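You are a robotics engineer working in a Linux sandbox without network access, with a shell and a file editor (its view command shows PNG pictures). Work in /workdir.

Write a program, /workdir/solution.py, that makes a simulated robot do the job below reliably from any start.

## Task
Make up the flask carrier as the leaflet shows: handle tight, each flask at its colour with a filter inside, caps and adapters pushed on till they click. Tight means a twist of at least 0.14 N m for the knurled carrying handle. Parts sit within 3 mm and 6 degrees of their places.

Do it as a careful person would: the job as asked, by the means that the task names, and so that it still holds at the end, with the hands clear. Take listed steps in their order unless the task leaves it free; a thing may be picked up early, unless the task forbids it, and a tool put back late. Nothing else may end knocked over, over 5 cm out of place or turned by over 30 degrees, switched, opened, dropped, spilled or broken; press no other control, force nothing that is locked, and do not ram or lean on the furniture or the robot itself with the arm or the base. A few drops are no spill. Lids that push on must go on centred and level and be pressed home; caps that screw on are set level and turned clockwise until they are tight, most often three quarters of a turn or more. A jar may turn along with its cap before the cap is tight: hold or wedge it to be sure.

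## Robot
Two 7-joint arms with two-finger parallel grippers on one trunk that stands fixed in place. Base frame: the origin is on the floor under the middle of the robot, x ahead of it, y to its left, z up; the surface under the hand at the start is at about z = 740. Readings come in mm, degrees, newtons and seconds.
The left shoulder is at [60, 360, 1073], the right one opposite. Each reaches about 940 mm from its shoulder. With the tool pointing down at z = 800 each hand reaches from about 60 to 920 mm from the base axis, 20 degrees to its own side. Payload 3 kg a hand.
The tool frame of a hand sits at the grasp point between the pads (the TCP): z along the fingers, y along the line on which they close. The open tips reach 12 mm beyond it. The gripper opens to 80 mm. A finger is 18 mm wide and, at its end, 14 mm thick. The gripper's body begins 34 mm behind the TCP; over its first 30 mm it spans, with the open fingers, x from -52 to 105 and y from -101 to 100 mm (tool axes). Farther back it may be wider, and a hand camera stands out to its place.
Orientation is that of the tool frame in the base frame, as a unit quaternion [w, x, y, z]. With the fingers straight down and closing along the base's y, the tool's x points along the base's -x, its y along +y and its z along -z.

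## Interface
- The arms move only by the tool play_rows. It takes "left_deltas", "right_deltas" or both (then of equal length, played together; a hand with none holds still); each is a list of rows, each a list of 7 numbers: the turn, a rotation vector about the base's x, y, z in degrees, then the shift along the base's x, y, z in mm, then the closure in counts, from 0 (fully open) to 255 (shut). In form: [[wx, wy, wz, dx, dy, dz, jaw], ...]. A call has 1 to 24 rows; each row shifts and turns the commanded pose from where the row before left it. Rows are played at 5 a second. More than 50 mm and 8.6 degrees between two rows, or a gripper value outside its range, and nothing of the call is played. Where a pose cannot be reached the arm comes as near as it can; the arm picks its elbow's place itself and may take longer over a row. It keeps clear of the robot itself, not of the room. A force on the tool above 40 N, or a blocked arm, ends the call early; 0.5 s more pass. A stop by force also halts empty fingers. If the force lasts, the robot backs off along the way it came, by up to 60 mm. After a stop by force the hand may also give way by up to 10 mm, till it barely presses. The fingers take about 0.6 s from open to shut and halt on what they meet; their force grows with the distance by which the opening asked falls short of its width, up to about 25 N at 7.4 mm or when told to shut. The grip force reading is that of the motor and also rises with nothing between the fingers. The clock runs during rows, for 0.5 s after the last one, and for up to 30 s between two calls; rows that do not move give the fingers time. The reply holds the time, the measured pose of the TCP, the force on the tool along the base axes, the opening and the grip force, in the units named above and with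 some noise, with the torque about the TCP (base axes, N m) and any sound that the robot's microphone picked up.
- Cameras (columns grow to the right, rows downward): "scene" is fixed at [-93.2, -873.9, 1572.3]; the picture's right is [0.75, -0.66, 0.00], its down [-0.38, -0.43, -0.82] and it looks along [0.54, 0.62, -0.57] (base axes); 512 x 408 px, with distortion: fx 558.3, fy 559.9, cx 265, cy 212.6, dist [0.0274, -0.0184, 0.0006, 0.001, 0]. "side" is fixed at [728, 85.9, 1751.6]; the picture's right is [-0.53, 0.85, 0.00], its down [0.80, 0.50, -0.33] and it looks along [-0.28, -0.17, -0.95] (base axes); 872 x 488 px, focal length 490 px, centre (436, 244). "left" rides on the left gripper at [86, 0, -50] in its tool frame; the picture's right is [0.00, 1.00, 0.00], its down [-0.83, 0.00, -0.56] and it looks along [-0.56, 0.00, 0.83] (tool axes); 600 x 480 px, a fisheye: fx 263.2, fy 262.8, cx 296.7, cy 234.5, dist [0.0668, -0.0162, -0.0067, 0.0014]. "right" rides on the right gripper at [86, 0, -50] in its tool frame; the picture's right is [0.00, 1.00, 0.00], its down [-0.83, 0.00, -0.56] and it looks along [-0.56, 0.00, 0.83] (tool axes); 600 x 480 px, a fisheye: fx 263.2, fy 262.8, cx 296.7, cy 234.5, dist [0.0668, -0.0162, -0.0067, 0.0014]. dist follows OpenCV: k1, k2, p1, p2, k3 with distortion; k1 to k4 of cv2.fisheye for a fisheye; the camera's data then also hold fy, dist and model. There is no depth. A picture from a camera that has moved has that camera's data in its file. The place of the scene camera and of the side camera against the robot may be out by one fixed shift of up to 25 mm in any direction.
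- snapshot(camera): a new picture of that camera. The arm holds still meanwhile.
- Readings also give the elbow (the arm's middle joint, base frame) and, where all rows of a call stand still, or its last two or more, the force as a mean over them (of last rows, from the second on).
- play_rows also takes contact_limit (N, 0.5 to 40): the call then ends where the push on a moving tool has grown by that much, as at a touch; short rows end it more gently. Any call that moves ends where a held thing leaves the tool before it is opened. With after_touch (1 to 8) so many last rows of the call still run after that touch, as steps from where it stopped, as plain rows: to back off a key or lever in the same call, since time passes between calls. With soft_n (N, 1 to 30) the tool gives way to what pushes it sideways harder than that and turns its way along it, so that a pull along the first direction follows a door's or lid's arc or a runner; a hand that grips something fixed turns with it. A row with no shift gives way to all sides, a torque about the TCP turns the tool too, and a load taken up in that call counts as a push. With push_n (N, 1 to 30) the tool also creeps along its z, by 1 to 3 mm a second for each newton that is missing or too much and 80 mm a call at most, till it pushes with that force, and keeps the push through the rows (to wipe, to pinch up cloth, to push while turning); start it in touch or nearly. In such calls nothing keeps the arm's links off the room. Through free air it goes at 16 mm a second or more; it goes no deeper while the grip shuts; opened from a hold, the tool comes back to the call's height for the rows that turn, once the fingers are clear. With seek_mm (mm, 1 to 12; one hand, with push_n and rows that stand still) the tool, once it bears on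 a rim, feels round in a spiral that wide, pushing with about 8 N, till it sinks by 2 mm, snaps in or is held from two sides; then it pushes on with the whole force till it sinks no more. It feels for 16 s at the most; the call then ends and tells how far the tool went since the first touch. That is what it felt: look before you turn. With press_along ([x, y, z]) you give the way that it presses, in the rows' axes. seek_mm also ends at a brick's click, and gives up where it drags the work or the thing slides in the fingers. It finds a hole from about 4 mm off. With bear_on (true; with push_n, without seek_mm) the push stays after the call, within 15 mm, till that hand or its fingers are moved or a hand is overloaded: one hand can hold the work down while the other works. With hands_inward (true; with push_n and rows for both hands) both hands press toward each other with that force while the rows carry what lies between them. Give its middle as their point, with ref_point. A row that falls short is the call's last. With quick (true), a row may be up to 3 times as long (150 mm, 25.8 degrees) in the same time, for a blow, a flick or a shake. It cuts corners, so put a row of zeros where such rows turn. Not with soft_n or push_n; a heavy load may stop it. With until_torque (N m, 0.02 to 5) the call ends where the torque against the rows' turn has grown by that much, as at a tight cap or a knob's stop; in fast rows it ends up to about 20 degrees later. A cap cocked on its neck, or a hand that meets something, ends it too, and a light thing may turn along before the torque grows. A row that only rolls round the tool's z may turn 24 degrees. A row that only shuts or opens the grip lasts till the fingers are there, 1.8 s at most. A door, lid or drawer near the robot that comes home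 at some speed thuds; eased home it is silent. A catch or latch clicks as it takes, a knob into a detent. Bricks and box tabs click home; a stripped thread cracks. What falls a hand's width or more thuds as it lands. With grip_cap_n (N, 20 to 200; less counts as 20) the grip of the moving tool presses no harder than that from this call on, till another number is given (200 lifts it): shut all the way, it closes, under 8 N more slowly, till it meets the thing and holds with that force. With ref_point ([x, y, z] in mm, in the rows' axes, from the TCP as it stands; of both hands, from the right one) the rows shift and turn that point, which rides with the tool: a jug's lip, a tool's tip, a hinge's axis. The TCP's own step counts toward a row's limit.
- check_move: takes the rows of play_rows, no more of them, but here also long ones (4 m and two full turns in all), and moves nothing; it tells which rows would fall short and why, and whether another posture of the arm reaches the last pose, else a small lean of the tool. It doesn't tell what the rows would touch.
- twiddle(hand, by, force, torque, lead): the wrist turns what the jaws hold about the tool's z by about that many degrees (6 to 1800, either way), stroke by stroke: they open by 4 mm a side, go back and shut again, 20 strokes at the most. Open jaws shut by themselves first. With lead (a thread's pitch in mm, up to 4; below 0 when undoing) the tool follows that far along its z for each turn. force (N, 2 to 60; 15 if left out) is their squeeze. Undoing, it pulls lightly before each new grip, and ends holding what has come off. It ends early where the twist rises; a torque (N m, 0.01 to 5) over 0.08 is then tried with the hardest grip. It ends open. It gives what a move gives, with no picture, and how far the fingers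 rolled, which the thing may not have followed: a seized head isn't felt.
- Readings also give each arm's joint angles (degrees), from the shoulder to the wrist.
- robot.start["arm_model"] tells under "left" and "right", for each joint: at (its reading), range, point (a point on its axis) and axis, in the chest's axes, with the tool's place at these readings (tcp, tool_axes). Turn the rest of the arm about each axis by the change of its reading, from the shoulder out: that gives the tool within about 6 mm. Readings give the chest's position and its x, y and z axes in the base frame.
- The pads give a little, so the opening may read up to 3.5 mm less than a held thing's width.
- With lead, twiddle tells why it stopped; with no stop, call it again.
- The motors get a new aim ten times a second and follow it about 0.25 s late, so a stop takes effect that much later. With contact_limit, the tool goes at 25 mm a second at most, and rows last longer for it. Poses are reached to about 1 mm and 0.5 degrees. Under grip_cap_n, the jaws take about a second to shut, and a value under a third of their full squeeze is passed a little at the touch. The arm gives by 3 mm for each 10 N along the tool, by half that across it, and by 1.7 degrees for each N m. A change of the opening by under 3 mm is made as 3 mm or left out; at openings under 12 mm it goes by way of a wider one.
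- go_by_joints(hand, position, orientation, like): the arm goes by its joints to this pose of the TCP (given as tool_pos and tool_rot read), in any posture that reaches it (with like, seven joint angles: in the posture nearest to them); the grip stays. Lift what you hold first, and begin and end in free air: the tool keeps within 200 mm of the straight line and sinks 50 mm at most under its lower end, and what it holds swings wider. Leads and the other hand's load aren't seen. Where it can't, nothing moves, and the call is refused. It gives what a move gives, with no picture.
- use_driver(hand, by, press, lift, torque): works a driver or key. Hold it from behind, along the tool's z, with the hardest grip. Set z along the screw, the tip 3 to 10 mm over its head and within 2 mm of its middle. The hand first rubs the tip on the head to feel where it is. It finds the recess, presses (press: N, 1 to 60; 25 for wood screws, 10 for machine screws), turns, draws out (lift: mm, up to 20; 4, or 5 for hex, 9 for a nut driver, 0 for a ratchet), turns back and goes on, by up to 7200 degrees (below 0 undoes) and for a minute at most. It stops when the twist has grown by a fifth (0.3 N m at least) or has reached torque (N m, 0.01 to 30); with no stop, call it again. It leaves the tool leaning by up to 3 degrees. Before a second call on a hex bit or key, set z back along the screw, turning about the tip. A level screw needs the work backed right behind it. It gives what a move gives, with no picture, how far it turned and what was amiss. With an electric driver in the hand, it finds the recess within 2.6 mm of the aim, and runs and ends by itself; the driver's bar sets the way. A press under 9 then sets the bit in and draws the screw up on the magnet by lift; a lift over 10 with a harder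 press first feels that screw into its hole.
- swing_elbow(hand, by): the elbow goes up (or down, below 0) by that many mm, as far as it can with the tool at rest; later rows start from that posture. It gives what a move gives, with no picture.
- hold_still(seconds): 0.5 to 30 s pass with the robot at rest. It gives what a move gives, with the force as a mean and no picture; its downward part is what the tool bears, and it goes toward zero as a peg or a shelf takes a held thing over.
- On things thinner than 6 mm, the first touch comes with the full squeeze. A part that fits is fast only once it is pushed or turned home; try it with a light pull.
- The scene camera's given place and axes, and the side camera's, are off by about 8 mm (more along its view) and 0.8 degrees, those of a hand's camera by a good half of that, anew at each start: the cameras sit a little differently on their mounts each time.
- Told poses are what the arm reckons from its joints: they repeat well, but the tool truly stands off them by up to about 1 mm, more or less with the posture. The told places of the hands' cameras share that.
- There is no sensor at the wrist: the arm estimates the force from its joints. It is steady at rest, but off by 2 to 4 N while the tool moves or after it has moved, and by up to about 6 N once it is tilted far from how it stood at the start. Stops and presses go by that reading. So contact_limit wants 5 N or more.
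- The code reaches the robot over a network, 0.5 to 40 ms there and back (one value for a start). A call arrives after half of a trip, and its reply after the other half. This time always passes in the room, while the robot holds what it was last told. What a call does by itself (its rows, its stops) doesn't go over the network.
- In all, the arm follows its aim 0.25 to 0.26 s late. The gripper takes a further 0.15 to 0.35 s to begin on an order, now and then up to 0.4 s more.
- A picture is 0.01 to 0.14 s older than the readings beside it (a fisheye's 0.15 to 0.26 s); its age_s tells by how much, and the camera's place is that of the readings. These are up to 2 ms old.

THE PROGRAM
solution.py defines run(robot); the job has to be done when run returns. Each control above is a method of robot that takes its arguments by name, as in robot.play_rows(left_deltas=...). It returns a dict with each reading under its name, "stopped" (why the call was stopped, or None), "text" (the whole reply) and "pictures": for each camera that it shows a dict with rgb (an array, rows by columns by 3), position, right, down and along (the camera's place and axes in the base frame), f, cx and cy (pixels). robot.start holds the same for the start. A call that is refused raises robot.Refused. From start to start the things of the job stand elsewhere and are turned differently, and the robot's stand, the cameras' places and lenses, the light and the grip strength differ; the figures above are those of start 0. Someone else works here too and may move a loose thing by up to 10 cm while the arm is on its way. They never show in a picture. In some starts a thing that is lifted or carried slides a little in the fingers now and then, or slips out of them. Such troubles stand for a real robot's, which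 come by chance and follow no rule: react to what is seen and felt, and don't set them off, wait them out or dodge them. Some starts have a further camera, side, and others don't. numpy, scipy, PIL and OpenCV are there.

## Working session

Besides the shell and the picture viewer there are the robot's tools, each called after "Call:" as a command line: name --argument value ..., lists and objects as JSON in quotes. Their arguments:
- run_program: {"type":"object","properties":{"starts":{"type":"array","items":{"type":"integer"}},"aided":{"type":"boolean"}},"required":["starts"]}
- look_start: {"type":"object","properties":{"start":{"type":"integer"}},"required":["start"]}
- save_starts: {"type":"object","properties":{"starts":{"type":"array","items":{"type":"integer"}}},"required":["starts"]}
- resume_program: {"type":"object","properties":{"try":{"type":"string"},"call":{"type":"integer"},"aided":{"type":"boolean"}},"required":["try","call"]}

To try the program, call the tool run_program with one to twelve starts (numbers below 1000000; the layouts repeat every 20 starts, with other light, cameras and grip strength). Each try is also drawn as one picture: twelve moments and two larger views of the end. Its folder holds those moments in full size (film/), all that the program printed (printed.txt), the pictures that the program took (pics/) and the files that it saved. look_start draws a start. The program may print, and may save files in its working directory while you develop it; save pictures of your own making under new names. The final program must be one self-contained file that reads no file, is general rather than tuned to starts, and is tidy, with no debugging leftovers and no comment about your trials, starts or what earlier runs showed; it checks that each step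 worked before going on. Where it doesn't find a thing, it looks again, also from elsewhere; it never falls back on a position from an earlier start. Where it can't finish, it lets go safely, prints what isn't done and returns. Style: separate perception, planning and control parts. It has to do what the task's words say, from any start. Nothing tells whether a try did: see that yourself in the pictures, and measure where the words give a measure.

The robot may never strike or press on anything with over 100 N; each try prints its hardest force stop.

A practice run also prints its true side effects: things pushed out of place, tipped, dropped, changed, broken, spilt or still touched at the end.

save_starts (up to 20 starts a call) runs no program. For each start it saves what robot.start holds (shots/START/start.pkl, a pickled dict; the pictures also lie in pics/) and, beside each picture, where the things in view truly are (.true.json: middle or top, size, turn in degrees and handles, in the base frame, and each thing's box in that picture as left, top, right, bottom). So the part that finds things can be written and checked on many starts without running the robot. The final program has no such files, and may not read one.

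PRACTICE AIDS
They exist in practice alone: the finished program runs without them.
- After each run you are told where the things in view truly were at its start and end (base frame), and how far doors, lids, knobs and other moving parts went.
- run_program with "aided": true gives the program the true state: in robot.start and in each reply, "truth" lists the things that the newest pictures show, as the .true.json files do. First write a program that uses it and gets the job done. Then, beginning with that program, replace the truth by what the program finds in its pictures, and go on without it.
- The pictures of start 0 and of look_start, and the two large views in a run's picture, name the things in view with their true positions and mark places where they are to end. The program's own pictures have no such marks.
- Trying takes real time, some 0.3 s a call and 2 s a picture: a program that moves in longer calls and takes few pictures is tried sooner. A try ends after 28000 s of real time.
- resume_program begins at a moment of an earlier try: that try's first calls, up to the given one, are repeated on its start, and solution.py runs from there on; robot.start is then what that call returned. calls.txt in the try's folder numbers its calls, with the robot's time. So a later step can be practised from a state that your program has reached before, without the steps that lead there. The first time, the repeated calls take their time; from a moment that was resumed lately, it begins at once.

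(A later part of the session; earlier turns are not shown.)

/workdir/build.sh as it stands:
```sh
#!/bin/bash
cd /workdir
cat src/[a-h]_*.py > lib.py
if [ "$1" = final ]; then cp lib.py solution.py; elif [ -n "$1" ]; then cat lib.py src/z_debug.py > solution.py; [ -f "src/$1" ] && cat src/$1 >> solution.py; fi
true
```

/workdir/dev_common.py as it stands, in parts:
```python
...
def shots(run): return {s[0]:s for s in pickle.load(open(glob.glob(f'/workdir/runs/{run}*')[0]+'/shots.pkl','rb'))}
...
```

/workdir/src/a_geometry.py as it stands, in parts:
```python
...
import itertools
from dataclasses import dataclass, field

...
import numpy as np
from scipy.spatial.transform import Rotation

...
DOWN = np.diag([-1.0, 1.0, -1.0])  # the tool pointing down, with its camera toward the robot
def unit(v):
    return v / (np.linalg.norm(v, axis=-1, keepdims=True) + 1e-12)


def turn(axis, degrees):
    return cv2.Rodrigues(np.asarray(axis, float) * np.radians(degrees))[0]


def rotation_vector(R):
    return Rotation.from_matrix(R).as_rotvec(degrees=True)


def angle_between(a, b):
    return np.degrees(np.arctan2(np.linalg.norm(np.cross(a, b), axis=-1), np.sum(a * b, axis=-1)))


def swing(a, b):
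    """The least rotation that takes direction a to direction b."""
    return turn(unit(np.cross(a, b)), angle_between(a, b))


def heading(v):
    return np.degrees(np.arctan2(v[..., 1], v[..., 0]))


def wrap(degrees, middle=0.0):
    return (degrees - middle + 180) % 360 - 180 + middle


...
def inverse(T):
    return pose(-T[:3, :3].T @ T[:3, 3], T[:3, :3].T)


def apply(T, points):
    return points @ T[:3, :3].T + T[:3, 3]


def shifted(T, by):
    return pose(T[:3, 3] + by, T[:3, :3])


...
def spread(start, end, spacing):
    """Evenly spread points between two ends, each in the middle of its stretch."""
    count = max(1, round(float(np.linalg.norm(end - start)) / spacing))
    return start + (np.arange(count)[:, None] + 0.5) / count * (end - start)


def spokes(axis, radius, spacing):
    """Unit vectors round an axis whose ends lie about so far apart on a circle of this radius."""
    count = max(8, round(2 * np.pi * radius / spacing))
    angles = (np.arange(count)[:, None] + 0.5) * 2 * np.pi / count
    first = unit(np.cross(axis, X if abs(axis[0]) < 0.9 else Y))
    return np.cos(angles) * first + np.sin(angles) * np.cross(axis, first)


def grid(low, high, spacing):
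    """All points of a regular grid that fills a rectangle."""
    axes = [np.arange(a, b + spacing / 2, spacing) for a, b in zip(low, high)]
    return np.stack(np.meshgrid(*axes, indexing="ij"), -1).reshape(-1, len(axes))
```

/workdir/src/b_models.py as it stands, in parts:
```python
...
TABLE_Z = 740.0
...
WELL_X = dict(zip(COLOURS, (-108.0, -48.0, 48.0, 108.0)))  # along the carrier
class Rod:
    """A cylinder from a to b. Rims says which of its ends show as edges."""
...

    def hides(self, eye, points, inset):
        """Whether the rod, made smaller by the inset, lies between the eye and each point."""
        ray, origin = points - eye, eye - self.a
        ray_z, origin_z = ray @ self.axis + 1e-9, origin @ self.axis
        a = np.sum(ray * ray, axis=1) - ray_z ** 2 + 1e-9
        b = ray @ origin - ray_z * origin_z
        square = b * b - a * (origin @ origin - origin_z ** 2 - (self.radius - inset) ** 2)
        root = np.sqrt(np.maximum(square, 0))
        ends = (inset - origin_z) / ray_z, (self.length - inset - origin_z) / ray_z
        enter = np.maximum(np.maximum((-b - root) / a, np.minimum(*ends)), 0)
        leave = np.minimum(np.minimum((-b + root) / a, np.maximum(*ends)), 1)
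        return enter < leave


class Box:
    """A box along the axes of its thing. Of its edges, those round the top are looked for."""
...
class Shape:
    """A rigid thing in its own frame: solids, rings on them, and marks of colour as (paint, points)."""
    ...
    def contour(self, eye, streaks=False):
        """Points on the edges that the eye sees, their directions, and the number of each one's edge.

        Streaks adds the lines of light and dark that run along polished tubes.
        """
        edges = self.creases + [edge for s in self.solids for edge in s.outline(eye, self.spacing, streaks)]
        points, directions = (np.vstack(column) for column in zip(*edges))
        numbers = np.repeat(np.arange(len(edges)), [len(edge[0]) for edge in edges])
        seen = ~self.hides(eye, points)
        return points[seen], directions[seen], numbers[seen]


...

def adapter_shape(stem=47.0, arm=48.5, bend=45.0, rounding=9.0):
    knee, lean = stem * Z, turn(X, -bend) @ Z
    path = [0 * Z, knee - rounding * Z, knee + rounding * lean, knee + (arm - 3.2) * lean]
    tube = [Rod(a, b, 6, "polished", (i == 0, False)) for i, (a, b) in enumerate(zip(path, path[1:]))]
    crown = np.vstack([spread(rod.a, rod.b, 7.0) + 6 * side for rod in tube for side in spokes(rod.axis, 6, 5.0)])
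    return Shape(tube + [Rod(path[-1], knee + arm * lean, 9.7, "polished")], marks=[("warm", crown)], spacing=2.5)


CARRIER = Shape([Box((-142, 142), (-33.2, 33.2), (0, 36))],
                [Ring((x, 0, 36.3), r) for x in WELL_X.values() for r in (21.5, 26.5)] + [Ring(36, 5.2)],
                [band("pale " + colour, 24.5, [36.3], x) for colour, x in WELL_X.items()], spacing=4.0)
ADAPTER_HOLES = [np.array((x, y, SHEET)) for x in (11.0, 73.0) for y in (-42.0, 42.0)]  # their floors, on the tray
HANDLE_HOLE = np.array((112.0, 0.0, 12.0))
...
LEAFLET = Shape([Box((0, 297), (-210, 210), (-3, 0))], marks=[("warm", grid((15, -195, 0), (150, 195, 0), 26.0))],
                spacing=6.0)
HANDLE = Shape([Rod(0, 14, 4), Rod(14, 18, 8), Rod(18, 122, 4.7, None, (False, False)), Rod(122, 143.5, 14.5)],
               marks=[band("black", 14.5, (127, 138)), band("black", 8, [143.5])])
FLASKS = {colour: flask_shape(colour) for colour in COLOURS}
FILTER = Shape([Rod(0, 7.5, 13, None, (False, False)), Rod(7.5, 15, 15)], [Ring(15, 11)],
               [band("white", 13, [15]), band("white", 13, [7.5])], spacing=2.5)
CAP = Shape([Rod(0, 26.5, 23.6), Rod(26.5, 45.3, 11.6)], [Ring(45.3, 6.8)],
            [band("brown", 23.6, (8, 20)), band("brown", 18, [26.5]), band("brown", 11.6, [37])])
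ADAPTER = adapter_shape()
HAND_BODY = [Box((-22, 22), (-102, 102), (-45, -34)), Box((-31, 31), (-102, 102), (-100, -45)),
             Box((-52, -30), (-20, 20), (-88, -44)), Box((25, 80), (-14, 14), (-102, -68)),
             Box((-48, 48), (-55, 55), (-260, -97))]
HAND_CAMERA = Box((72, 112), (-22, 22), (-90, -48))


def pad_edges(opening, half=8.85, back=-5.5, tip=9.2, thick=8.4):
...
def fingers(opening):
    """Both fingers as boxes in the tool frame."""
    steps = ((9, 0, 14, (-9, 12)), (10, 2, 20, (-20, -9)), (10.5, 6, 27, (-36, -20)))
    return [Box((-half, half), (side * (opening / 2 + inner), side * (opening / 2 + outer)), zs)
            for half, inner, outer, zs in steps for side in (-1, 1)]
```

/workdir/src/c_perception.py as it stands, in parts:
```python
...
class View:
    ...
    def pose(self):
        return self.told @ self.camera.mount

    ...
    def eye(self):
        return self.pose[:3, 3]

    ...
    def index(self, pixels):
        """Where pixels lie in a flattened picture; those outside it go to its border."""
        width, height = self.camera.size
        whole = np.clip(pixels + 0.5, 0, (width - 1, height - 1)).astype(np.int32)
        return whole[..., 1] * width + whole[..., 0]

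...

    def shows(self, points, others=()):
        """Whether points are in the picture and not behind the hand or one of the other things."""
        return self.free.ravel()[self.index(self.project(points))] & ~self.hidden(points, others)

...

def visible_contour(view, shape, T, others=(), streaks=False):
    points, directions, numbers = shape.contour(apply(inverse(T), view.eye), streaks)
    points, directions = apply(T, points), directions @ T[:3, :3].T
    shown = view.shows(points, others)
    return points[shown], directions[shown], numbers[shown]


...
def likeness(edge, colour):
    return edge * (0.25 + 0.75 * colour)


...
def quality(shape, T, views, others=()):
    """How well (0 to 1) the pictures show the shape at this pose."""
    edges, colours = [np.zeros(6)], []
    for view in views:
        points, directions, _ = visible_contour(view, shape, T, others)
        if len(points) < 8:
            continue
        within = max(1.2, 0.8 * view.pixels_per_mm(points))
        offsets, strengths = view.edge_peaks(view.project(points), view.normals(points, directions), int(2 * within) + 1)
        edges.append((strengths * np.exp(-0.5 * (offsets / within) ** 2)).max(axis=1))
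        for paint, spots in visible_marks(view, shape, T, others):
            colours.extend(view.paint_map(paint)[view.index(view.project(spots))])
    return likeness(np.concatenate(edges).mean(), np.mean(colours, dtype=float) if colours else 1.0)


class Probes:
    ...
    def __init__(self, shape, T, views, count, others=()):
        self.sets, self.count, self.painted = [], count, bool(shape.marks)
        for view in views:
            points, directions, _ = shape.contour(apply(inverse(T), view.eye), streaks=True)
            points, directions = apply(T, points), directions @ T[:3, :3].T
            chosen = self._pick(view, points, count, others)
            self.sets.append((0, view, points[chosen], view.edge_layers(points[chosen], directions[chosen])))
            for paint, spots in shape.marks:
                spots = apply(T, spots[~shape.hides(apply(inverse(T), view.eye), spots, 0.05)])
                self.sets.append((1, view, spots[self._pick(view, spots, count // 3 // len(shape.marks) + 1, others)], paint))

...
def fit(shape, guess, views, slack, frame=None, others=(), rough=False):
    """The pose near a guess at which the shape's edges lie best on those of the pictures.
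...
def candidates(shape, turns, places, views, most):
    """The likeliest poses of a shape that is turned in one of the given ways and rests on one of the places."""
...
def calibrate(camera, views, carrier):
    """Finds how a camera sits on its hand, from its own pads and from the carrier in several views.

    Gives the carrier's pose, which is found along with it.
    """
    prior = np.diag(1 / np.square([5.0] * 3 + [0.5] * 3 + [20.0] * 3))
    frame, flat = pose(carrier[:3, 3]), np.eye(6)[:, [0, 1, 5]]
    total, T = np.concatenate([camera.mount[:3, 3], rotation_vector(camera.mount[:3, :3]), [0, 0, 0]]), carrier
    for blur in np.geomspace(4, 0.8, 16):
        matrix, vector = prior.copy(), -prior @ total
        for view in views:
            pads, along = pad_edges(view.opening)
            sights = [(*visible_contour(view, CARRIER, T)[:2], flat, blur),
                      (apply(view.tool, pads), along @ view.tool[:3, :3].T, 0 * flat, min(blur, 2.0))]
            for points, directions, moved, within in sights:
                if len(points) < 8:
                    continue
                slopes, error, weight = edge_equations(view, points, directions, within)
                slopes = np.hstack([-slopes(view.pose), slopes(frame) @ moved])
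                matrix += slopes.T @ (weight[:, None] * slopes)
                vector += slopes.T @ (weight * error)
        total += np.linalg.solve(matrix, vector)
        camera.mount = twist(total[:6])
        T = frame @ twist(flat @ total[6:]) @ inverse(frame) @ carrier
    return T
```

```bash
cd /workdir; python3 - <<'EOF'
p='src/b_models.py'; s=open(p).read()
s=s.replace('''    def hides(self, eye, points, inset):
        """Whether the rod,''','''    def holds(self, points):
        along = (points - self.a) @ self.axis
        off_axis = np.linalg.norm(points - self.a - along[:, None] * self.axis, axis=1)
        return (along > 0) & (along < self.length) & (off_axis < self.radius)

    def hides(self, eye, points, inset):
        """Whether the rod,''')
s=s.replace('''    def hides(self, eye, points, inset):
        ray = points - eye + 1e-9''','''    def holds(self, points):
        return ((points > self.low) & (points < self.high)).all(axis=1)

    def hides(self, eye, points, inset):
        ray = points - eye + 1e-9''')
i=s.index('def adapter_shape'); j=s.index('CARRIER =')
s=s[:i]+'''KNEE, LEAN = 47 * Z, turn(X, -45) @ Z  # an adapter rises from its tip to the knee, then leans toward its y


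def adapter_shape():
    path = [0 * Z, KNEE - 9 * Z, KNEE + 9 * LEAN, KNEE + 45.3 * LEAN]
    tube = [Rod(a, b, 6, "polished", (i == 0, False)) for i, (a, b) in enumerate(zip(path, path[1:]))]
    wall = np.vstack([spread(rod.a, rod.b, 7.0) + 6 * side for rod in tube for side in spokes(rod.axis, 6, 5.0)])
    return Shape(tube + [Rod(path[-1], KNEE + 48.5 * LEAN, 9.7, "polished")], marks=[("warm", wall)], spacing=2.5)


'''+s[j:]
s=s.replace('''ADAPTER = adapter_shape()
''','''ADAPTER = adapter_shape()
FLANGE = Shape(ADAPTER.solids[-1:], spacing=1.5)
END_FOR_END = pose(KNEE) @ pose(R=turn(unit(LEAN - Z), 180)) @ pose(-KNEE)  # only the flange tells these two apart
''')
s+='''def yaws(step, low=0, high=360):
    return [turn(Z, angle) for angle in np.arange(low, high, step)]


def lying(tilt, step):
    return [R @ turn(Y, tilt) for R in yaws(step)]


@dataclass(frozen=True, eq=False)
class Grip:
    """A way to pinch a part round one of its axes. Tilt 0 takes it from above, 90 from the side."""
    point: np.ndarray  # on that axis, between the pads
    axis: np.ndarray
    width: float
    tilt: float
    cost: float
    spins: tuple = tuple(range(0, 360, 15))  # round the axis; at 0 the fingers close along the part's x
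    depth: float = 0.0  # how far beyond the TCP the point lies

    def tool(self, spin):
        """The tool's pose in the part's frame."""
        R = swing(Z, self.axis) @ turn(Z, spin + 90) @ turn(Y, -self.tilt) @ DOWN
        return pose(self.point - self.depth * R[:, 2], R)


def top_grips(floor, width, tilts, **options):
    """Grips from above whose fingertips end at the height of the floor."""
    def height(tilt):
        return floor + 12 * np.cos(np.radians(tilt)) + 9 * abs(np.sin(np.radians(tilt)))
    return [Grip(height(tilt) * Z, Z, width, tilt, cost, **options) for tilt, cost in tilts.items()]


def side_grips(point, axis, width, cost, spins=(0, 180)):
    return [Grip(point, axis, width, tilt, cost + depth / 4 + abs(abs(tilt) - 90) / 8, spins, depth)
            for tilt in (90, -90, 70, -70, 110, -110) for depth in (0.0, 4.0, 6.0, 7.5)]


@dataclass(frozen=True, eq=False)
class Kind:
    """A sort of part: how it looks and lies, how it may be held, and how it sits on the carrier."""
    name: str
    shape: Shape
    sure: float  # the quality from which it counts as seen
    rests: list  # groups of orientations in which it may lie, the likeliest first
    seating_grips: list  # with these it can be put in its place
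    other_grips: list  # with these it can only be moved or handed over
    seat: float  # height of its origin over the bench when in place
    entry: float  # how far above that it first meets what takes it
    fastening: str  # "rests", "clicks" or "screws"
    spare: float = 0.0  # it is let go this far above its seat


LEANS = {0: 0.0, 12: 0.6, -12: 0.8, 25: 1.5, -25: 2.0, 35: 3.0, -35: 4.0, 45: 5.0, -45: 6.0}
ROLLS = tuple(base + roll for base in (90, 270) for roll in range(-30, 31, 10))
UPRIGHT = [np.eye(3)]
HANDLE_KIND = Kind("handle", HANDLE, 0.24, [lying(86, 6)], top_grips(120, 29.5, {0: 0.0}),
                   side_grips(70 * Z, Z, 9.5, 1) + side_grips(45 * Z, Z, 9.5, 2) + side_grips(132 * Z, Z, 29.5, 4),
                   22.0, 14.0, "screws")
FLASK_KINDS = {colour: Kind(colour + " flask", shape, 0.24, [UPRIGHT, lying(90, 10)], top_grips(94, 30.5, LEANS),
                            side_grips(40 * Z, Z, 39.5, 1) + side_grips(22 * Z, Z, 39.5, 2), 8.0, 28.0, "rests", 0.5)
               for colour, shape in FLASKS.items()}
FILTER_KIND = Kind("filter", FILTER, 0.38, [UPRIGHT, lying(90, 20)],
                   top_grips(5.5, 29.0, {0: 0.0, 12: 1.5, -12: 1.5, 25: 3.0, -25: 3.0, 45: 6.0, -45: 6.0}),
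                   side_grips(9 * Z, Z, 29.0, 1) + [Grip(1 * Z, Z, 28.0, 180, 1.0)], 106.5, 7.5, "rests", 2.5)
CAP_KIND = Kind("cap", CAP, 0.28, [UPRIGHT, lying(90, 15)], top_grips(29, 23.0, LEANS),
                side_grips(37 * Z, Z, 23.0, 1) + side_grips(16 * Z, Z, 47.0, 3), 100.0, 21.5, "clicks")
ADAPTER_KIND = Kind("adapter", ADAPTER, 0.26, [lying(90, 12) + lying(-90, 12)],
                    top_grips(29, 12.0, {25: 0.0, 15: 1.0, 35: 1.0}, spins=(0,))
                    + top_grips(29, 12.0, {-25: 3.0, -15: 4.0, -35: 4.0}, spins=(180,)),
                    side_grips(10 * Z, Z, 12.0, 1, ROLLS) + side_grips(4 * Z, Z, 12.0, 2, ROLLS)
                    + side_grips(26 * Z, Z, 12.0, 2, ROLLS) + side_grips(KNEE + 22 * LEAN, LEAN, 12.0, 2, ROLLS)
                    + side_grips(KNEE + 34 * LEAN, LEAN, 12.0, 3, ROLLS), 126.0, 20.0, "clicks")


@dataclass(eq=False)
class Thing:
    shape: Shape
    pose: np.ndarray
    kind: Kind = None
    in_hole: bool = False  # it stands in one of the holes of the tray's block

    @property
    def middle(self):
        return apply(self.pose, self.shape.middle)

    @property
    def skin(self):
        return apply(self.pose, self.shape.skin)

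    @property
    def tilt(self):
        return angle_between(self.pose[:3, 2], Z)

    def holds(self, points):
        local = apply(inverse(self.pose), points)
        return np.any([solid.holds(local) for solid in self.shape.solids], axis=0)


'''
open(p,'w').write(s)
p='src/c_perception.py'; s=open(p).read()
s=s.replace('''    edges, colours = [np.zeros(6)], []
    for view in views:
        points, directions, _ = visible_contour(view, shape, T, others)
''','''    edges, colours = [np.zeros(0)], []
    for view in views:
        points, directions, _ = visible_contour(view, shape, T, others)
''').replace('''    return likeness(np.concatenate(edges).mean(), np.mean(colours, dtype=float) if colours else 1.0)''','''    edges = np.concatenate(edges)
    enough = 0.35 * min(len(views), 3) * len(shape.contour(apply(inverse(T), views[0].eye))[0])
    return likeness(edges.sum() / max(len(edges), enough), np.mean(colours, dtype=float) if colours else 1.0)''')
s=s.replace("points, directions, _ = visible_contour","points, directions = visible_contour").replace("(*visible_contour(view, CARRIER, T)[:2], flat, blur)","(*visible_contour(view, CARRIER, T), flat, blur)")
s=s.replace('''others=(), streaks=False):
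    points, directions, numbers = shape.contour(apply(inverse(T), view.eye), streaks)''','''others=()):
    points, directions = shape.contour(apply(inverse(T), view.eye))''').replace("return points[shown], directions[shown], numbers[shown]","return points[shown], directions[shown]").replace("points, directions, _ = shape.contour","points, directions = shape.contour")
open(p,'w').write(s)
p='src/b_models.py'; s=open(p).read()
s=s.replace('''        numbers = np.repeat(np.arange(len(edges)), [len(edge[0]) for edge in edges])
''','').replace("return points[seen], directions[seen], numbers[seen]","return points[seen], directions[seen]").replace("Points on the edges that the eye sees, their directions, and the number of each one's edge.","Points on the edges that the eye sees, and the edges' directions there.")
open(p,'w').write(s)
p='src/a_geometry.py'; s=open(p).read()
s=s.replace("from dataclasses import dataclass, field","from dataclasses import dataclass")
open(p,'w').write(s)
EOF
cat > src/d_scene.py <<'EOF'
FLAT = (4, 4, 0.01, 0.01, 0.01, 2)  # slack of a thing that can only slide and turn on the bench
BENCH = np.array([[250.0, -580.0], [930.0, 470.0]])  # where the things of the job may be


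def round_about(point, reach):
    """The part of the bench within reach of a point, as its two corners."""
    return np.clip([point[:2] - reach, point[:2] + reach], *BENCH)


def right_way_round(T, views, others):
    """Of an adapter's pose and the same turned end for end, the one whose flange is where the pictures show it."""
    def merit(U):
        flange = fit(FLANGE, U, views, np.ones(6), pose(apply(U, FLANGE.middle)), others)
        return quality(ADAPTER, U, views, others) + quality(FLANGE, flange, views, others)
    return max((T, fit(ADAPTER, T @ END_FOR_END, views, (1.5, 1.5, 1, 3, 3, 3), others=others, rough=True)), key=merit)


class Scene:
    """What is known of the bench: the carrier with what is seated on it, the loose parts, and the rest."""

    def __init__(self):
        self.carrier = self.tray = self.mat = self.leaflet = None
        self.loose = []
        self.seated = {}  # by (kind, colour of the well); the handle's colour is None

    def things(self, *without):
        everything = [self.carrier, self.tray, self.mat, self.leaflet, *self.loose, *self.seated.values()]
        return [thing for thing in everything if thing is not None and thing not in without]

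    def loose_of(self, kind):
        return [thing for thing in self.loose if thing.kind is kind]

    def stack(self, colour):
        """What is seated in one well, from the bottom up."""
        return [thing for (_, well), thing in self.seated.items() if well == colour]

    def support(self, kind, colour):
        """The thing that takes a part."""
        if kind is ADAPTER_KIND:
            return self.seated[CAP_KIND, colour]
        return self.seated[FLASK_KINDS[colour], colour] if kind in (FILTER_KIND, CAP_KIND) else self.carrier

    def goal(self, kind, colour):
        """Where a part belongs. Adapters lean away from the carrier's labels."""
        T, support = self.carrier.pose @ pose((WELL_X.get(colour, 0.0), 0, kind.seat)), self.support(kind, colour)
        if support is not self.carrier:
            T[:2, 3] = apply(support.pose, support.shape.solids[-1].b)[:2]
        return T

    def resting_places(self, corners, spacing):
        """A grid of points on the bench, the mat, the tray and the carrier."""
        places = grid((*corners[0], TABLE_Z), (*corners[1], TABLE_Z), spacing)
        for thing in (self.mat, self.tray, self.carrier):
            for solid in thing.shape.solids if thing else ():
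                local = apply(inverse(thing.pose), places)
                local[:, 2] = solid.high[2] - 1
                places[solid.holds(local), 2] = TABLE_Z + solid.high[2]
        return places

    def find_fixture(self, shape, turns, corners, views, sure):
        """The carrier, the tray, the mat or the leaflet, or None."""
        places = grid((*corners[0], TABLE_Z), (*corners[1], TABLE_Z), 6.0 if shape in (CARRIER, LEAFLET) else 4.0)
        poses = [fit(shape, T, views, FLAT, rough=True) for T in candidates(shape, turns, places, views[:2], 4)]
        best = max(poses, key=lambda T: quality(shape, T, views))
        return Thing(shape, best) if quality(shape, best, views) >= sure else None

    def move_carrier(self, T):
        change = T @ inverse(self.carrier.pose)
        for thing in (self.carrier, *self.seated.values()):
            thing.pose = change @ thing.pose

    def find_carrier(self, views, corners, turns):
        found = self.find_fixture(CARRIER, turns, corners, views, 0.33)
        if found and self.carrier:
            self.move_carrier(found.pose)
        self.carrier = self.carrier or found
        return found is not None

    def confirm_carrier(self, view, held=()):
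        """Corrects the carrier's pose by a new view. False if it is not there."""
        others = self.things(self.carrier) + list(held)
        T = fit(CARRIER, self.carrier.pose, [view], (1.5, 1.5, 0.01, 0.01, 0.01, 0.5), others=others)
        if quality(CARRIER, T, [view], others) < 0.3:
            return False
        self.move_carrier(T)
        return True

    def _standing_in_holes(self, kind, views):
        """Parts of this kind that stand in the block's holes, with their qualities."""
        if kind is HANDLE_KIND:
            guesses = [pose(HANDLE_HOLE)]
        else:
            guesses = [pose(hole - X, turn(Y, 4) @ turn(Z, -90)) for hole in ADAPTER_HOLES if kind is ADAPTER_KIND]
        for guess in guesses if self.tray else ():
            thing = Thing(kind.shape, self.tray.pose @ guess, kind, in_hole=True)
            yield self._refit(thing, views, rough=True), thing

    def _refit(self, thing, views, rough=False, slack=None):
        """Fits a loose part to some views, as far as it can have shifted and turned where it lies."""
        others, frame = self.things(thing), None
        if thing.in_hole:
            slack, frame = (0.7, 0.7, 0.3, 1, 1, 4 if thing.kind is ADAPTER_KIND else 0.01), pose(thing.pose[:3, 3])
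        thing.pose = fit(thing.shape, thing.pose, views, slack, frame, others, rough)
        if thing.kind is ADAPTER_KIND and not thing.in_hole:
            thing.pose = right_way_round(thing.pose, views, others)
        return quality(thing.shape, thing.pose, views, others)

    def _lying_about(self, kind, turns, views, corners, count):
        """Parts of this kind that may rest somewhere in one of the given ways, with their qualities."""
        upright = len(turns) == 1
        places = self.resting_places(corners, 2.5 if upright else 4.0)
        tilt = {FILTER_KIND: 12, CAP_KIND: 6}.get(kind, 0.3) if upright else 10
        slack = (2.5, 2.5, 3, tilt, tilt, 0.01 if upright else 6)
        for T in candidates(kind.shape, turns, places, views[:3 if upright else 2], 4 + 3 * count):
            thing = Thing(kind.shape, T, kind)
            if not self._clashes(thing, 0.4):
                yield self._refit(thing, views, True, slack), thing

    def _clashes(self, thing, share):
        skin = thing.skin
        solid = [other for other in self.things(thing, self.mat) if not (thing.in_hole and other is self.tray)]
        twins = [other for other in self.loose_of(thing.kind) if np.linalg.norm(other.middle - thing.middle) < 16]
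        return bool(twins) or any(other.holds(skin).mean() > share for other in solid)

    def discover(self, kind, views, corners, total, ways=None):
        """Adds loose parts of a kind, as some views show them, till there are so many. True if there are."""
        def missing():
            return total - len(self.loose_of(kind))
        for turns in [None] + kind.rests[:ways]:
            if missing() <= 0:
                break
            found = self._lying_about(kind, turns, views, corners, missing()) if turns else self._standing_in_holes(kind, views)
            for merit, thing in sorted(found, key=lambda entry: -entry[0]):
                if missing() > 0 and merit >= kind.sure and not self._clashes(thing, 0.15):
                    self.loose.append(thing)
        return missing() <= 0

    def confirm(self, thing, views):
        """Corrects a loose part's pose by close views. False if it is no longer there."""
        spin = 0.01 if thing.kind is not ADAPTER_KIND and thing.tilt < 45 else 3
        tilt = 0.2 if thing.kind in FLASK_KINDS.values() and thing.tilt < 10 else 1.5 * len(views)
        trials = []
        for slip, favour in ((1.5, 1.15), (7.0, 1.0)):
            trial = Thing(thing.shape, thing.pose, thing.kind, thing.in_hole)
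            self.loose[self.loose.index(thing)] = trial
            merit = self._refit(trial, views, slip > 2, (slip, slip, 0.8 * len(views), tilt, tilt, spin))
            self.loose[self.loose.index(trial)] = thing
            trials.append((merit * favour, merit, trial.pose))
        _, merit, T = max(trials, key=lambda entry: entry[0])
        if merit >= 0.8 * thing.kind.sure:
            thing.pose = T
        return merit >= 0.8 * thing.kind.sure

    def confirm_held(self, thing, view):
        """Corrects the pose of a part in the hand, where it may have slid or swung between the pads."""
        others, trials = self.things(thing), []
        for slack, favour in (((0.8, 0.2, 0.8, 0.5, 1, 0.5), 1.12), ((4, 0.3, 5, 1, 8, 1), 1.0)):
            T = fit(thing.shape, thing.pose, [view], slack, view.tool, others, rough=favour == 1)
            merit = quality(thing.shape, T, [view], others)
            trials.append((merit * favour, merit, T))
        _, merit, thing.pose = max(trials, key=lambda entry: entry[0])
        return merit

    def confirm_seated(self, thing, view, held=()):
        """Corrects a seated part's place in its well by a view. Gives how well it is seen there."""
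        others = self.things(thing) + list(held)
        T = fit(thing.shape, thing.pose, [view], (1.2, 1.2, 0.2, 0.2, 0.2, 0.01), others=others)
        merit = quality(thing.shape, T, [view], others)
        if merit >= 0.7 * thing.kind.sure:
            thing.pose = T
        return merit


EOF
cat > src/e_planning.py <<'EOF'
# ======================================================================================
# Planning
# ======================================================================================

SIDES = {"left": 1.0, "right": -1.0}
STANDOFF = 60.0  # a grasp is looked at from this far back along the tool
HANDOVER = np.array([500.0, 0.0, 1010.0])


class Reach:
    """An arm's joint angles for a tool pose, reckoned with the elbow up, and how far they are from their ends."""

    def __init__(self, side, model, chest):
        points, axes = np.array(model["point"]), np.array(model["axis"])
        tool_z = np.array(model["tool_axes"])[2] if np.array(model["tool_axes"])[2] @ axes[6] else None
        tool_z = unit(np.array(model["tcp"]) - points[6])
        self.side, self.shoulder = SIDES[side], points[1] + chest
        self.upper, self.fore = np.linalg.norm(points[3] - points[1]), np.linalg.norm(points[4] - points[3])
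        self.kink = np.radians(angle_between(points[4] - points[3], axes[4] * np.sign(axes[4] @ (points[4] - points[3]))))
        to_tcp = np.array(model["tcp"]) - points[5]
        self.length, self.offset = to_tcp @ tool_z, np.linalg.norm(np.cross(to_tcp, tool_z))
        self.roll_sign, self.roll_range = np.sign(axes[6] @ tool_z), model["range"][6]

    def solve(self, tools):
        """For poses of the tool: the margin in degrees (below 0 is out of reach), the wrists and the elbows."""
        z = tools[:, :3, 2]
        hub = tools[:, :3, 3] - self.length * z
        forearm = unit(unit((hub - self.shoulder) * (1, 1, 0)) - 0.4 * Z)
        for _ in range(6):
            out = unit(forearm - np.sum(forearm * z, axis=1, keepdims=True) * z)
            wrist = hub - self.offset * out
            span = np.linalg.norm(wrist - self.shoulder, axis=1, keepdims=True)
            along = (wrist - self.shoulder) / span
            up = unit(Z - along[:, 2:] * along)
            dip = np.arccos(np.clip((span ** 2 + self.fore ** 2 - self.upper ** 2) / (2 * span * self.fore), -1, 1))
            forearm = along * np.cos(dip + self.kink) - up * np.sin(dip + self.kink)
        elbow = wrist - self.fore * (along * np.cos(dip) - up * np.sin(dip))
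        forward = -tools[:, :3, 0]
        roll = np.degrees(np.arctan2(np.sum(np.cross(out, forward) * z, axis=1), np.sum(out * forward, axis=1)))
        roll = wrap(self.roll_sign * roll, np.mean(self.roll_range))
        margins = [np.ptp(self.roll_range) / 2 - np.abs(roll - np.mean(self.roll_range)),
                   angle_between(forearm, z) - 8, 150 - angle_between(forearm, z),
                   130 - angle_between(np.cross(forearm, z), np.cross(up, along)),
                   (self.upper + self.fore - 12 - span[:, 0]) / 2, (span[:, 0] - 230) / 2]
        return np.min(margins, axis=0), wrist, elbow

    def margin(self, *tools):
        return self.solve(np.array(tools))[0].min()

    def balls(self, tool):
        """Middles of balls of 65 mm radius that cover the wrist and the forearm."""
        _, wrist, elbow = self.solve(tool[None])
        return np.linspace(wrist[0], elbow[0], 5)


def corners_of(boxes, grow=0.0):
    return np.array([[box.low - grow, box.high + grow] for box in boxes])


HAND_BULK = corners_of(HAND_BODY + [HAND_CAMERA], 2.0)
HAND_SKIN = np.vstack([box.skin(12.0) for box in HAND_BODY + [HAND_CAMERA]])


def hand_boxes(opening, swept=0.0):
    """The hand's boxes as pairs of corners; swept covers its way back along the tool too."""
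    boxes = np.vstack([corners_of(fingers(opening)), HAND_BULK])
    boxes[:, 0, 2] -= swept
    return boxes


def hand_skin(tool, opening):
    return apply(tool, np.vstack([HAND_SKIN] + [box.skin(4.0) for box in fingers(opening)]))


def gap(boxes, T, cloud, bench=True):
    """The least distance (at most 30) from boxes at a pose to a cloud of points and to the bench."""
    local, least = (cloud - T[:3, 3]) @ T[:3, :3], 30.0
    local = local[((local > boxes[:, 0].min(axis=0) - least) & (local < boxes[:, 1].max(axis=0) + least)).all(axis=1)]
    if len(local):
        outside = np.maximum(boxes[:, 0, None] - local, local - boxes[:, 1, None])
        least = min(least, (np.linalg.norm(np.maximum(outside, 0), axis=2) + np.minimum(outside.max(axis=2), 0)).min())
    if bench:
        least = min(least, T[2, 3] + (boxes * T[2, :3]).min(axis=1).sum(axis=1).min() - TABLE_Z)
    return least


def backed(tool, distance):
    return shifted(tool, -distance * tool[:3, 2])


def between(start, end, count, laps=0):
    """Poses from start to end: the lean of the tool and its turn round the vertical change evenly."""
    def split(T):
        lean = swing(-Z, T[:3, 2])
        return rotation_vector(lean), heading((lean.T @ T[:3, :3] @ DOWN)[:, 0])
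    (lean0, yaw0), (lean1, yaw1) = split(start), split(end)
    yaw = wrap(yaw1 - yaw0)
    yaw -= 360 * laps * np.sign(yaw)
    return [pose(start[:3, 3] + part * (end[:3, 3] - start[:3, 3]),
                 turn(lean0 + part * (lean1 - lean0), 1.0) @ turn(Z, yaw0 + part * yaw) @ DOWN)
            for part in np.linspace(0, 1, count + 1)[1:]]


def levelled(thing):
    """A round part's pose, spun round its axis so that its x is level."""
    if thing.kind is ADAPTER_KIND:
        return thing.pose
    axis = thing.pose[:3, 2]
    level = unit(np.cross(Z, axis)) if thing.tilt > 3 else unit(X - axis[0] * axis)
    return pose(thing.pose[:3, 3], np.column_stack([level, np.cross(axis, level), axis]))


@dataclass
class Grasp:
    side: str
    grip: Grip
    tool: np.ndarray  # the tool's pose in the base frame
    opening: float
    cost: float


@dataclass
class Plan:
    """How a part is picked up, and what follows: "seat" it, "hand over" or "set down"."""
    pick: Grasp
    then: str
    cost: float


class Planner:
    """Chooses grasps, viewpoints and ways that the arms reach and that keep clear of the things."""

    def __init__(self, scene, arms):
        self.scene, self.arms = scene, arms

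    def cloud(self, *without):
        return np.vstack([np.empty((0, 3))] + [thing.skin for thing in self.scene.things(*without)])

    def other_arm(self, side):
        """Points on the other arm's hand and forearm."""
        arm = self.arms[other(side)]
        ball = 65 * unit(Box((-1, 1), (-1, 1), (-1, 1)).skin(0.6))
        return np.vstack([hand_skin(arm.pose, arm.opening)] + [middle + ball for middle in arm.reach.balls(arm.pose)])

    def room(self, side, tool, boxes, cloud):
        """The least distance from a hand and its forearm to a cloud."""
        least = gap(boxes, tool, cloud)
        balls = self.arms[side].reach.balls(tool)
        high = cloud[cloud[:, 2] > balls[:, 2].min() - 100]
        if len(high):
            least = min(least, np.linalg.norm(high - balls[:, None], axis=2).min() - 65)
        return min(least, balls[:, 2].min() - 65 - TABLE_Z)

    def _best_pose(self, side, tools, costs, judge):
        """Of some tool poses, the cheapest that is in reach and that the judge (giving a further cost) lets pass."""
        arm = self.arms[side]
        margins = np.minimum(*(arm.reach.solve(np.array([shifted(T, rise * Z) for T in tools]))[0] for rise in (0, 70)))
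        leans = angle_between(np.array(tools)[:, :3, 2], -Z)
        costs = np.array(costs) + (leans / 30) ** 2 + np.maximum(0, 35 - margins) / 8
        best = None
        for i in np.argsort(costs):
            if best and best[0] <= costs[i]:
                break
            if margins[i] > 6 and leans[i] < 65:
                verdict = judge(tools[i])
                if verdict and (best is None or costs[i] + verdict[0] < best[0]):
                    best = (costs[i] + verdict[0], i, verdict[1])
        return best

    def _turning_cost(self, side, tool, present):
        """A small cost for turning away from the pose that the hand has, or from facing ahead."""
        ahead = turn(Z, heading(tool[:3, 3] - self.arms[side].reach.shoulder)) @ DOWN
        return np.linalg.norm(rotation_vector(tool[:3, :3] @ (ahead if present is None else present[:3, :3]).T)) / (
            90 if present is None else 15)

    def picking(self, side, thing, grip, cloud, present=None, least=1.2):
        """The best grasp of one grip on a part as it lies, or None."""
        own = thing.skin

        def judge(tool):
            for play in (18, 12, 7):
                opening = grip.width + play
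                room = self.room(side, tool, hand_boxes(opening, STANDOFF), cloud)
                if room > least and gap(hand_boxes(opening, STANDOFF), tool, own, False) > 0.5:
                    lifted = min(gap(hand_boxes(grip.width), shifted(tool, rise * Z), cloud) for rise in (15, 35, 60))
                    if lifted > least:
                        return 4 / max(min(room, lifted), 0.7) + (18 - play) / 5, opening
            return None

        tools = [levelled(thing) @ grip.tool(spin) for spin in grip.spins]
        best = self._best_pose(side, tools, [grip.cost + self._turning_cost(side, T, present) for T in tools], judge)
        return best and Grasp(side, grip, tools[best[1]], best[2], best[0])

    def seating(self, side, kind, colour, held, width, present=None, least=2.0):
        """The best tool pose, with its cost, at which a part held like this (its pose in the tool frame) is seated."""
        cloud, goal = self.cloud(*self.scene.stack(colour)), self.scene.goal(kind, colour)
        boxes = hand_boxes(width + 9, STANDOFF)

        def judge(tool):
            room = min([self.room(side, tool, boxes, cloud)]
                       + [gap(hand_boxes(width), shifted(tool, rise * Z), cloud) for rise in (15, 35, 60)])
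            return (10 / max(room, 1), None) if room > least else None

        spins = [0.0] if kind is ADAPTER_KIND else np.arange(0.0, 360, 15)
        if present is not None and kind is not ADAPTER_KIND:
            now = present @ held
            spins += heading((swing(now[:3, 2], Z) @ now[:3, :3])[:, 0]) - heading(goal[:3, 0])
        tools = [goal @ pose(R=turn(Z, spin)) @ inverse(held) for spin in spins]
        best = self._best_pose(side, tools, [self._turning_cost(side, T, present) for T in tools], judge)
        return best and (best[0], tools[best[1]])

    def _seatings(self, side, kind, colour):
        """The grips with which this hand can seat a part, one by one, with their costs."""
        for grip in sorted(kind.seating_grips, key=lambda grip: grip.cost):
            seating = self.seating(side, kind, colour, inverse(grip.tool(grip.spins[0])), grip.width)
            if seating:
                yield grip, seating[0]

    def plan(self, thing, colour, sides, present=None, least=1.2):
        """How to bring a loose part to its place: straight there, by way of the other hand, or first into the open."""
        kind, cloud, plans = thing.kind, self.cloud(thing), []
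        cloud = cloud[np.linalg.norm(cloud - thing.middle, axis=1) < 450]
        for side in sides:
            for grip, cost in self._seatings(side, kind, colour) if thing.tilt < 115 else ():
                if plans and min(plan.cost for plan in plans) < grip.cost + 3:
                    break
                pick = self.picking(side, thing, grip, cloud, present, least)
                if pick:
                    plans.append(Plan(pick, "seat", pick.cost + cost))
            if plans:
                return min(plans, key=lambda plan: plan.cost)
        for side in sides:
            grips = kind.other_grips + (kind.seating_grips if thing.tilt < 45 else [])
            picks = sorted(filter(None, (self.picking(side, thing, grip, cloud, present, least) for grip in grips)),
                           key=lambda pick: pick.cost)
            for pick in picks[:12]:
                if self.handing(side, thing, inverse(pick.tool) @ thing.pose, pick.grip.width, colour):
                    return Plan(pick, "hand over", pick.cost + 20)
            plans += [Plan(pick, "set down", pick.cost + 40) for pick in picks[:1]]
        return min(plans, key=lambda plan: plan.cost, default=None)

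    def handing(self, side, thing, held, width, colour):
        """The giving hand's pose and the other hand's grasp for a hand-over, or None."""
        taker, kind, options = other(side), thing.kind, []
        giver = inverse(held)  # all is first worked out in the part's frame
        giver_skin = np.vstack([hand_skin(backed(giver, back), width + 10) for back in (0, 25)])
        for grip, seating_cost in itertools.islice(self._seatings(taker, kind, colour), 3):
            for spin in grip.spins:
                tool = grip.tool(spin)
                room = gap(hand_boxes(grip.width + 18, STANDOFF), tool, giver_skin, False)
                if room > 3 and angle_between(tool[:3, 2], giver[:3, 2]) > 55:
                    options += [(grip.cost + seating_cost + 10 / room + cost, grip, T @ giver, T @ tool)
                                for cost, T in self._meetings(side, giver, tool)]
        for cost, grip, giving, taking in sorted(options, key=lambda option: option[0])[:20]:
            apart = np.linalg.norm(self.arms[side].reach.balls(giving)[:, None] - self.arms[taker].reach.balls(taking), axis=2)
            if apart.min() > 170 and min(gap(hand_boxes(40), T, self.cloud(thing)) for T in (giving, taking)) > 20:
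                return giving, Grasp(taker, grip, taking, grip.width + 18, cost)
        return None

    def _meetings(self, side, giver, taker):
        """Poses of the part, with their costs, at which both hands reach it, each from its own side."""
        inward = unit(SIDES[side] * (taker[:3, 2] - giver[:3, 2]))
        onward = unit(taker[:3, 2] + giver[:3, 2] + 0.01 * giver[:3, 0])
        onward = unit(onward - onward @ inward * inward)
        own = np.column_stack([np.cross(onward, inward), inward, -onward])
        turns = [turn(Z, yaw) @ turn(Y, -pitch) @ own.T for yaw in (-30, 0, 30) for pitch in (-40, -20, 0, 20, 40)]
        poses = [pose(HANDOVER - R @ taker[:3, 3], R) for R in turns]
        margins = np.minimum(self.arms[side].reach.solve(np.array([T @ giver for T in poses]))[0],
                             self.arms[other(side)].reach.solve(np.array([T @ taker for T in poses]))[0])
        return [(max(0, 50 - margin) / 6, T) for margin, T in zip(margins, poses) if margin > 10]

    def setting_down(self, side, thing, held, rest):
        """The tool pose at which a held part lies in the open, turned as in the pose of rest or round the vertical."""
        cloud = self.cloud(thing)
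        places = grid((400, -500, TABLE_Z), (720, 420, TABLE_Z), 20.0)
        free = cKDTree(cloud[:, :2]).query(places[:, :2])[0]
        places = places[np.argsort(np.linalg.norm(places - rest[:3, 3], axis=1) / 6 - np.minimum(free, 110))[:12]]
        tools, costs = [], []
        for (rank, place), yaw in itertools.product(enumerate(places), range(-180, 180, 45)):
            R = turn(Z, yaw) @ rest[:3, :3]
            low = (thing.shape.skin @ R[2]).min()
            tools.append(pose(place - (R @ thing.shape.middle) * (1, 1, 0) + (1.5 - low) * Z, R) @ inverse(held))
            tools[-1][2, 3] += max(0.0, 1.0 - gap(hand_boxes(30), tools[-1], cloud[:0]))
            costs.append(rank / 4 + abs(yaw) / 90)

        def judge(tool):
            return (0.0, None) if gap(hand_boxes(60, STANDOFF), tool, cloud, False) > 10 else None

        best = self._best_pose(side, tools, costs, judge)
        return best and tools[best[1]]

    def viewpoint(self, side, target, distance, yaw, slant, lowest=0.0):
        """A tool pose from which the camera sees a target, about as asked, or None."""
        cloud, arm = np.vstack([self.cloud(), self.other_arm(side)]), self.arms[side]
        for further, veer in itertools.product((0, 25, 50, 90, 140), (0, 25, -25)):
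            R = turn(Z, yaw + veer) @ turn(Y, max(0.0, 22 - slant)) @ DOWN
            sight = turn(Z, yaw + veer) @ turn(Y, -slant) @ -Z
            tool = pose(target - (distance + further) * sight - R @ HAND_CAMERA_AT, R)
            if tool[2, 3] >= lowest and arm.reach.margin(tool) > 8 and self.room(side, tool, self._load(side), cloud) > 15:
                return tool
        return None

    def _load(self, side):
        """The boxes of a hand as it is now, with what it holds."""
        arm = self.arms[side]
        if arm.part is None:
            return hand_boxes(80.0)
        skin = apply(arm.held, arm.part.shape.skin)
        return np.vstack([hand_boxes(arm.opening), [[skin.min(axis=0), skin.max(axis=0)]]])

    def route(self, side, end, opening=None):
        """The legs of a clear way, each a list of poses: up, across and down again. None if there is none."""
        arm = self.arms[side]
        start, cloud = arm.pose, np.vstack([self.cloud(arm.part), self.other_arm(side)])
        boxes = self._load(side) if arm.part or opening is None else np.vstack([hand_boxes(opening), hand_boxes(arm.opening)])
        ends = min(self.room(side, T, boxes, cloud) for T in (start, end))
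        top = max(start[2, 3], end[2, 3])
        for height in [None] + list(np.arange(top, max(top, 1130) + 1, 20)):
            over = [T if height is None else shifted(T, (height - T[2, 3]) * Z) for T in (start, end)]
            count = 2 + int(np.linalg.norm(over[1][:3, 3] - over[0][:3, 3]) / 20
                            + np.linalg.norm(rotation_vector(end[:3, :3] @ start[:3, :3].T)) / 8)
            across = max((between(*over, count * (1 + 3 * laps), laps) for laps in (0, 1)),
                         key=lambda poses: self._passable(side, poses))
            need = min(14.0, ends - 1) if height is None and count < 5 else 14.0
            if all(self.room(side, T, boxes, cloud) > need for T in across[:-1]):
                return [across] if height is None else [[over[0]], across, [end]]
        return None

    def _passable(self, side, poses):
        """The least margin of reach along a way; all good ways rate the same."""
        return min(self.arms[side].reach.margin(*poses), 3.0)


def other(side):
    return "left" if side == "right" else "right"


EOF
python3 - <<'EOF'
p='/workdir/src/e_planning.py'; s=open(p).read()
s=s.replace('''        tool_z = np.array(model["tool_axes"])[2] if np.array(model["tool_axes"])[2] @ axes[6] else None
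''','')
open(p,'w').write(s)
p='/workdir/src/a_geometry.py'; s=open(p).read()
s=s.replace("from scipy.spatial.transform","from scipy.spatial import cKDTree\nfrom scipy.spatial.transform")
open(p,'w').write(s)
p='/workdir/src/b_models.py'; s=open(p).read()
s=s.replace("HAND_CAMERA = Box((72, 112), (-22, 22), (-90, -48))\n","HAND_CAMERA = Box((72, 112), (-22, 22), (-90, -48))\nHAND_CAMERA_AT = np.array([86.0, 0.0, -50.0])\n")
open(p,'w').write(s)
EOF
./build.sh; cat > t11.py <<'EOF'
from dv import *
S=shots('012_start20'); st=S['start'][3]
def q2T(r,h): q=r[h+'_tool_rot']; return pose(r[h+'_tool_pos'],Rotation.from_quat([*q[1:],q[0]]).as_matrix())
for h in SIDES:
    R=Reach(h,st['arm_model'][h],np.array(st['chest position'])); print(vars(R))
    print(R.solve(q2T(st,h)[None]),st[h+'_elbow'],st[h+'_joint angles'])
    for p in((560,0,880),(800,SIDES[h]*250,760),(320,SIDES[h]*250,790)):
        print(p,[int(R.margin(pose(p,turn(Z,y)@DOWN))) for y in range(-180,181,30)])
print(Grip(Z,Z,1,25,0).tool(0).round(2))
EOF
python3 t11.py
```

```text
{'side': 1.0, 'shoulder': array([  60. ,  360. , 1073.1]), 'upper': np.float64(326.5549570899208), 'fore': np.float64(392.74467532991457), 'kink': np.float64(0.21170797550249976), 'length': np.float64(206.99999999999793), 'offset': np.float64(87.99318155402639), 'roll_sign': np.float64(-1.0), 'roll_range': [-209.0, 119.0]}
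(array([43.1]), array([[ 428.8,  249.5, 1220.8]]), array([[  93. ,  350.1, 1397.8]])) [92.1, 346.0, 1398.1] [11.8, -8.6, 4.8, 137.5, 0.9, 51.1, 16.0]
(560, 0, 880) [33, 33, 33, 33, 33, 33, 33, 33, 23, -6, 4, 33, 33]
(800, 250.0, 760) [19, 19, 19, 19, 19, 19, 19, 19, 19, 19, -9, 7, 19]
(320, 250.0, 790) [-10, -10, -10, -10, -10, -10, -10, -10, -10, -10, -10, -10, -10]
{'side': -1.0, 'shoulder': array([  60. , -360. , 1073.1]), 'upper': np.float64(326.62493781093934), 'fore': np.float64(392.7185760821609), 'kink': np.float64(0.21136095429714147), 'length': np.float64(206.98759650622557), 'offset': np.float64(87.96502084678292), 'roll_sign': np.float64(1.0), 'roll_range': [-209.0, 119.0]}
(array([46.7]), array([[ 540.5, -310.9, 1221.4]]), array([[ 181.4, -347.6, 1376.1]])) [180.9, -347.9, 1376.2] [4.8, 7.3, 1.0, 118.0, -0.2, 54.6, 5.9]
(560, 0, 880) [33, 33, 4, -6, 23, 33, 33, 33, 33, 33, 33, 33, 33]
(800, -250.0, 760) [19, 7, -9, 19, 19, 19, 19, 19, 19, 19, 19, 19, 19]
(320, -250.0, 790) [-10, -10, -10, -10, -10, -10, -10, -10, -10, -10, -10, -10, -10]
[[-0.  -1.   0.   0. ]
 [-0.9  0.   0.4  0. ]
 [-0.4  0.  -0.9  1. ]
 [ 0.   0.   0.   1. ]]
```

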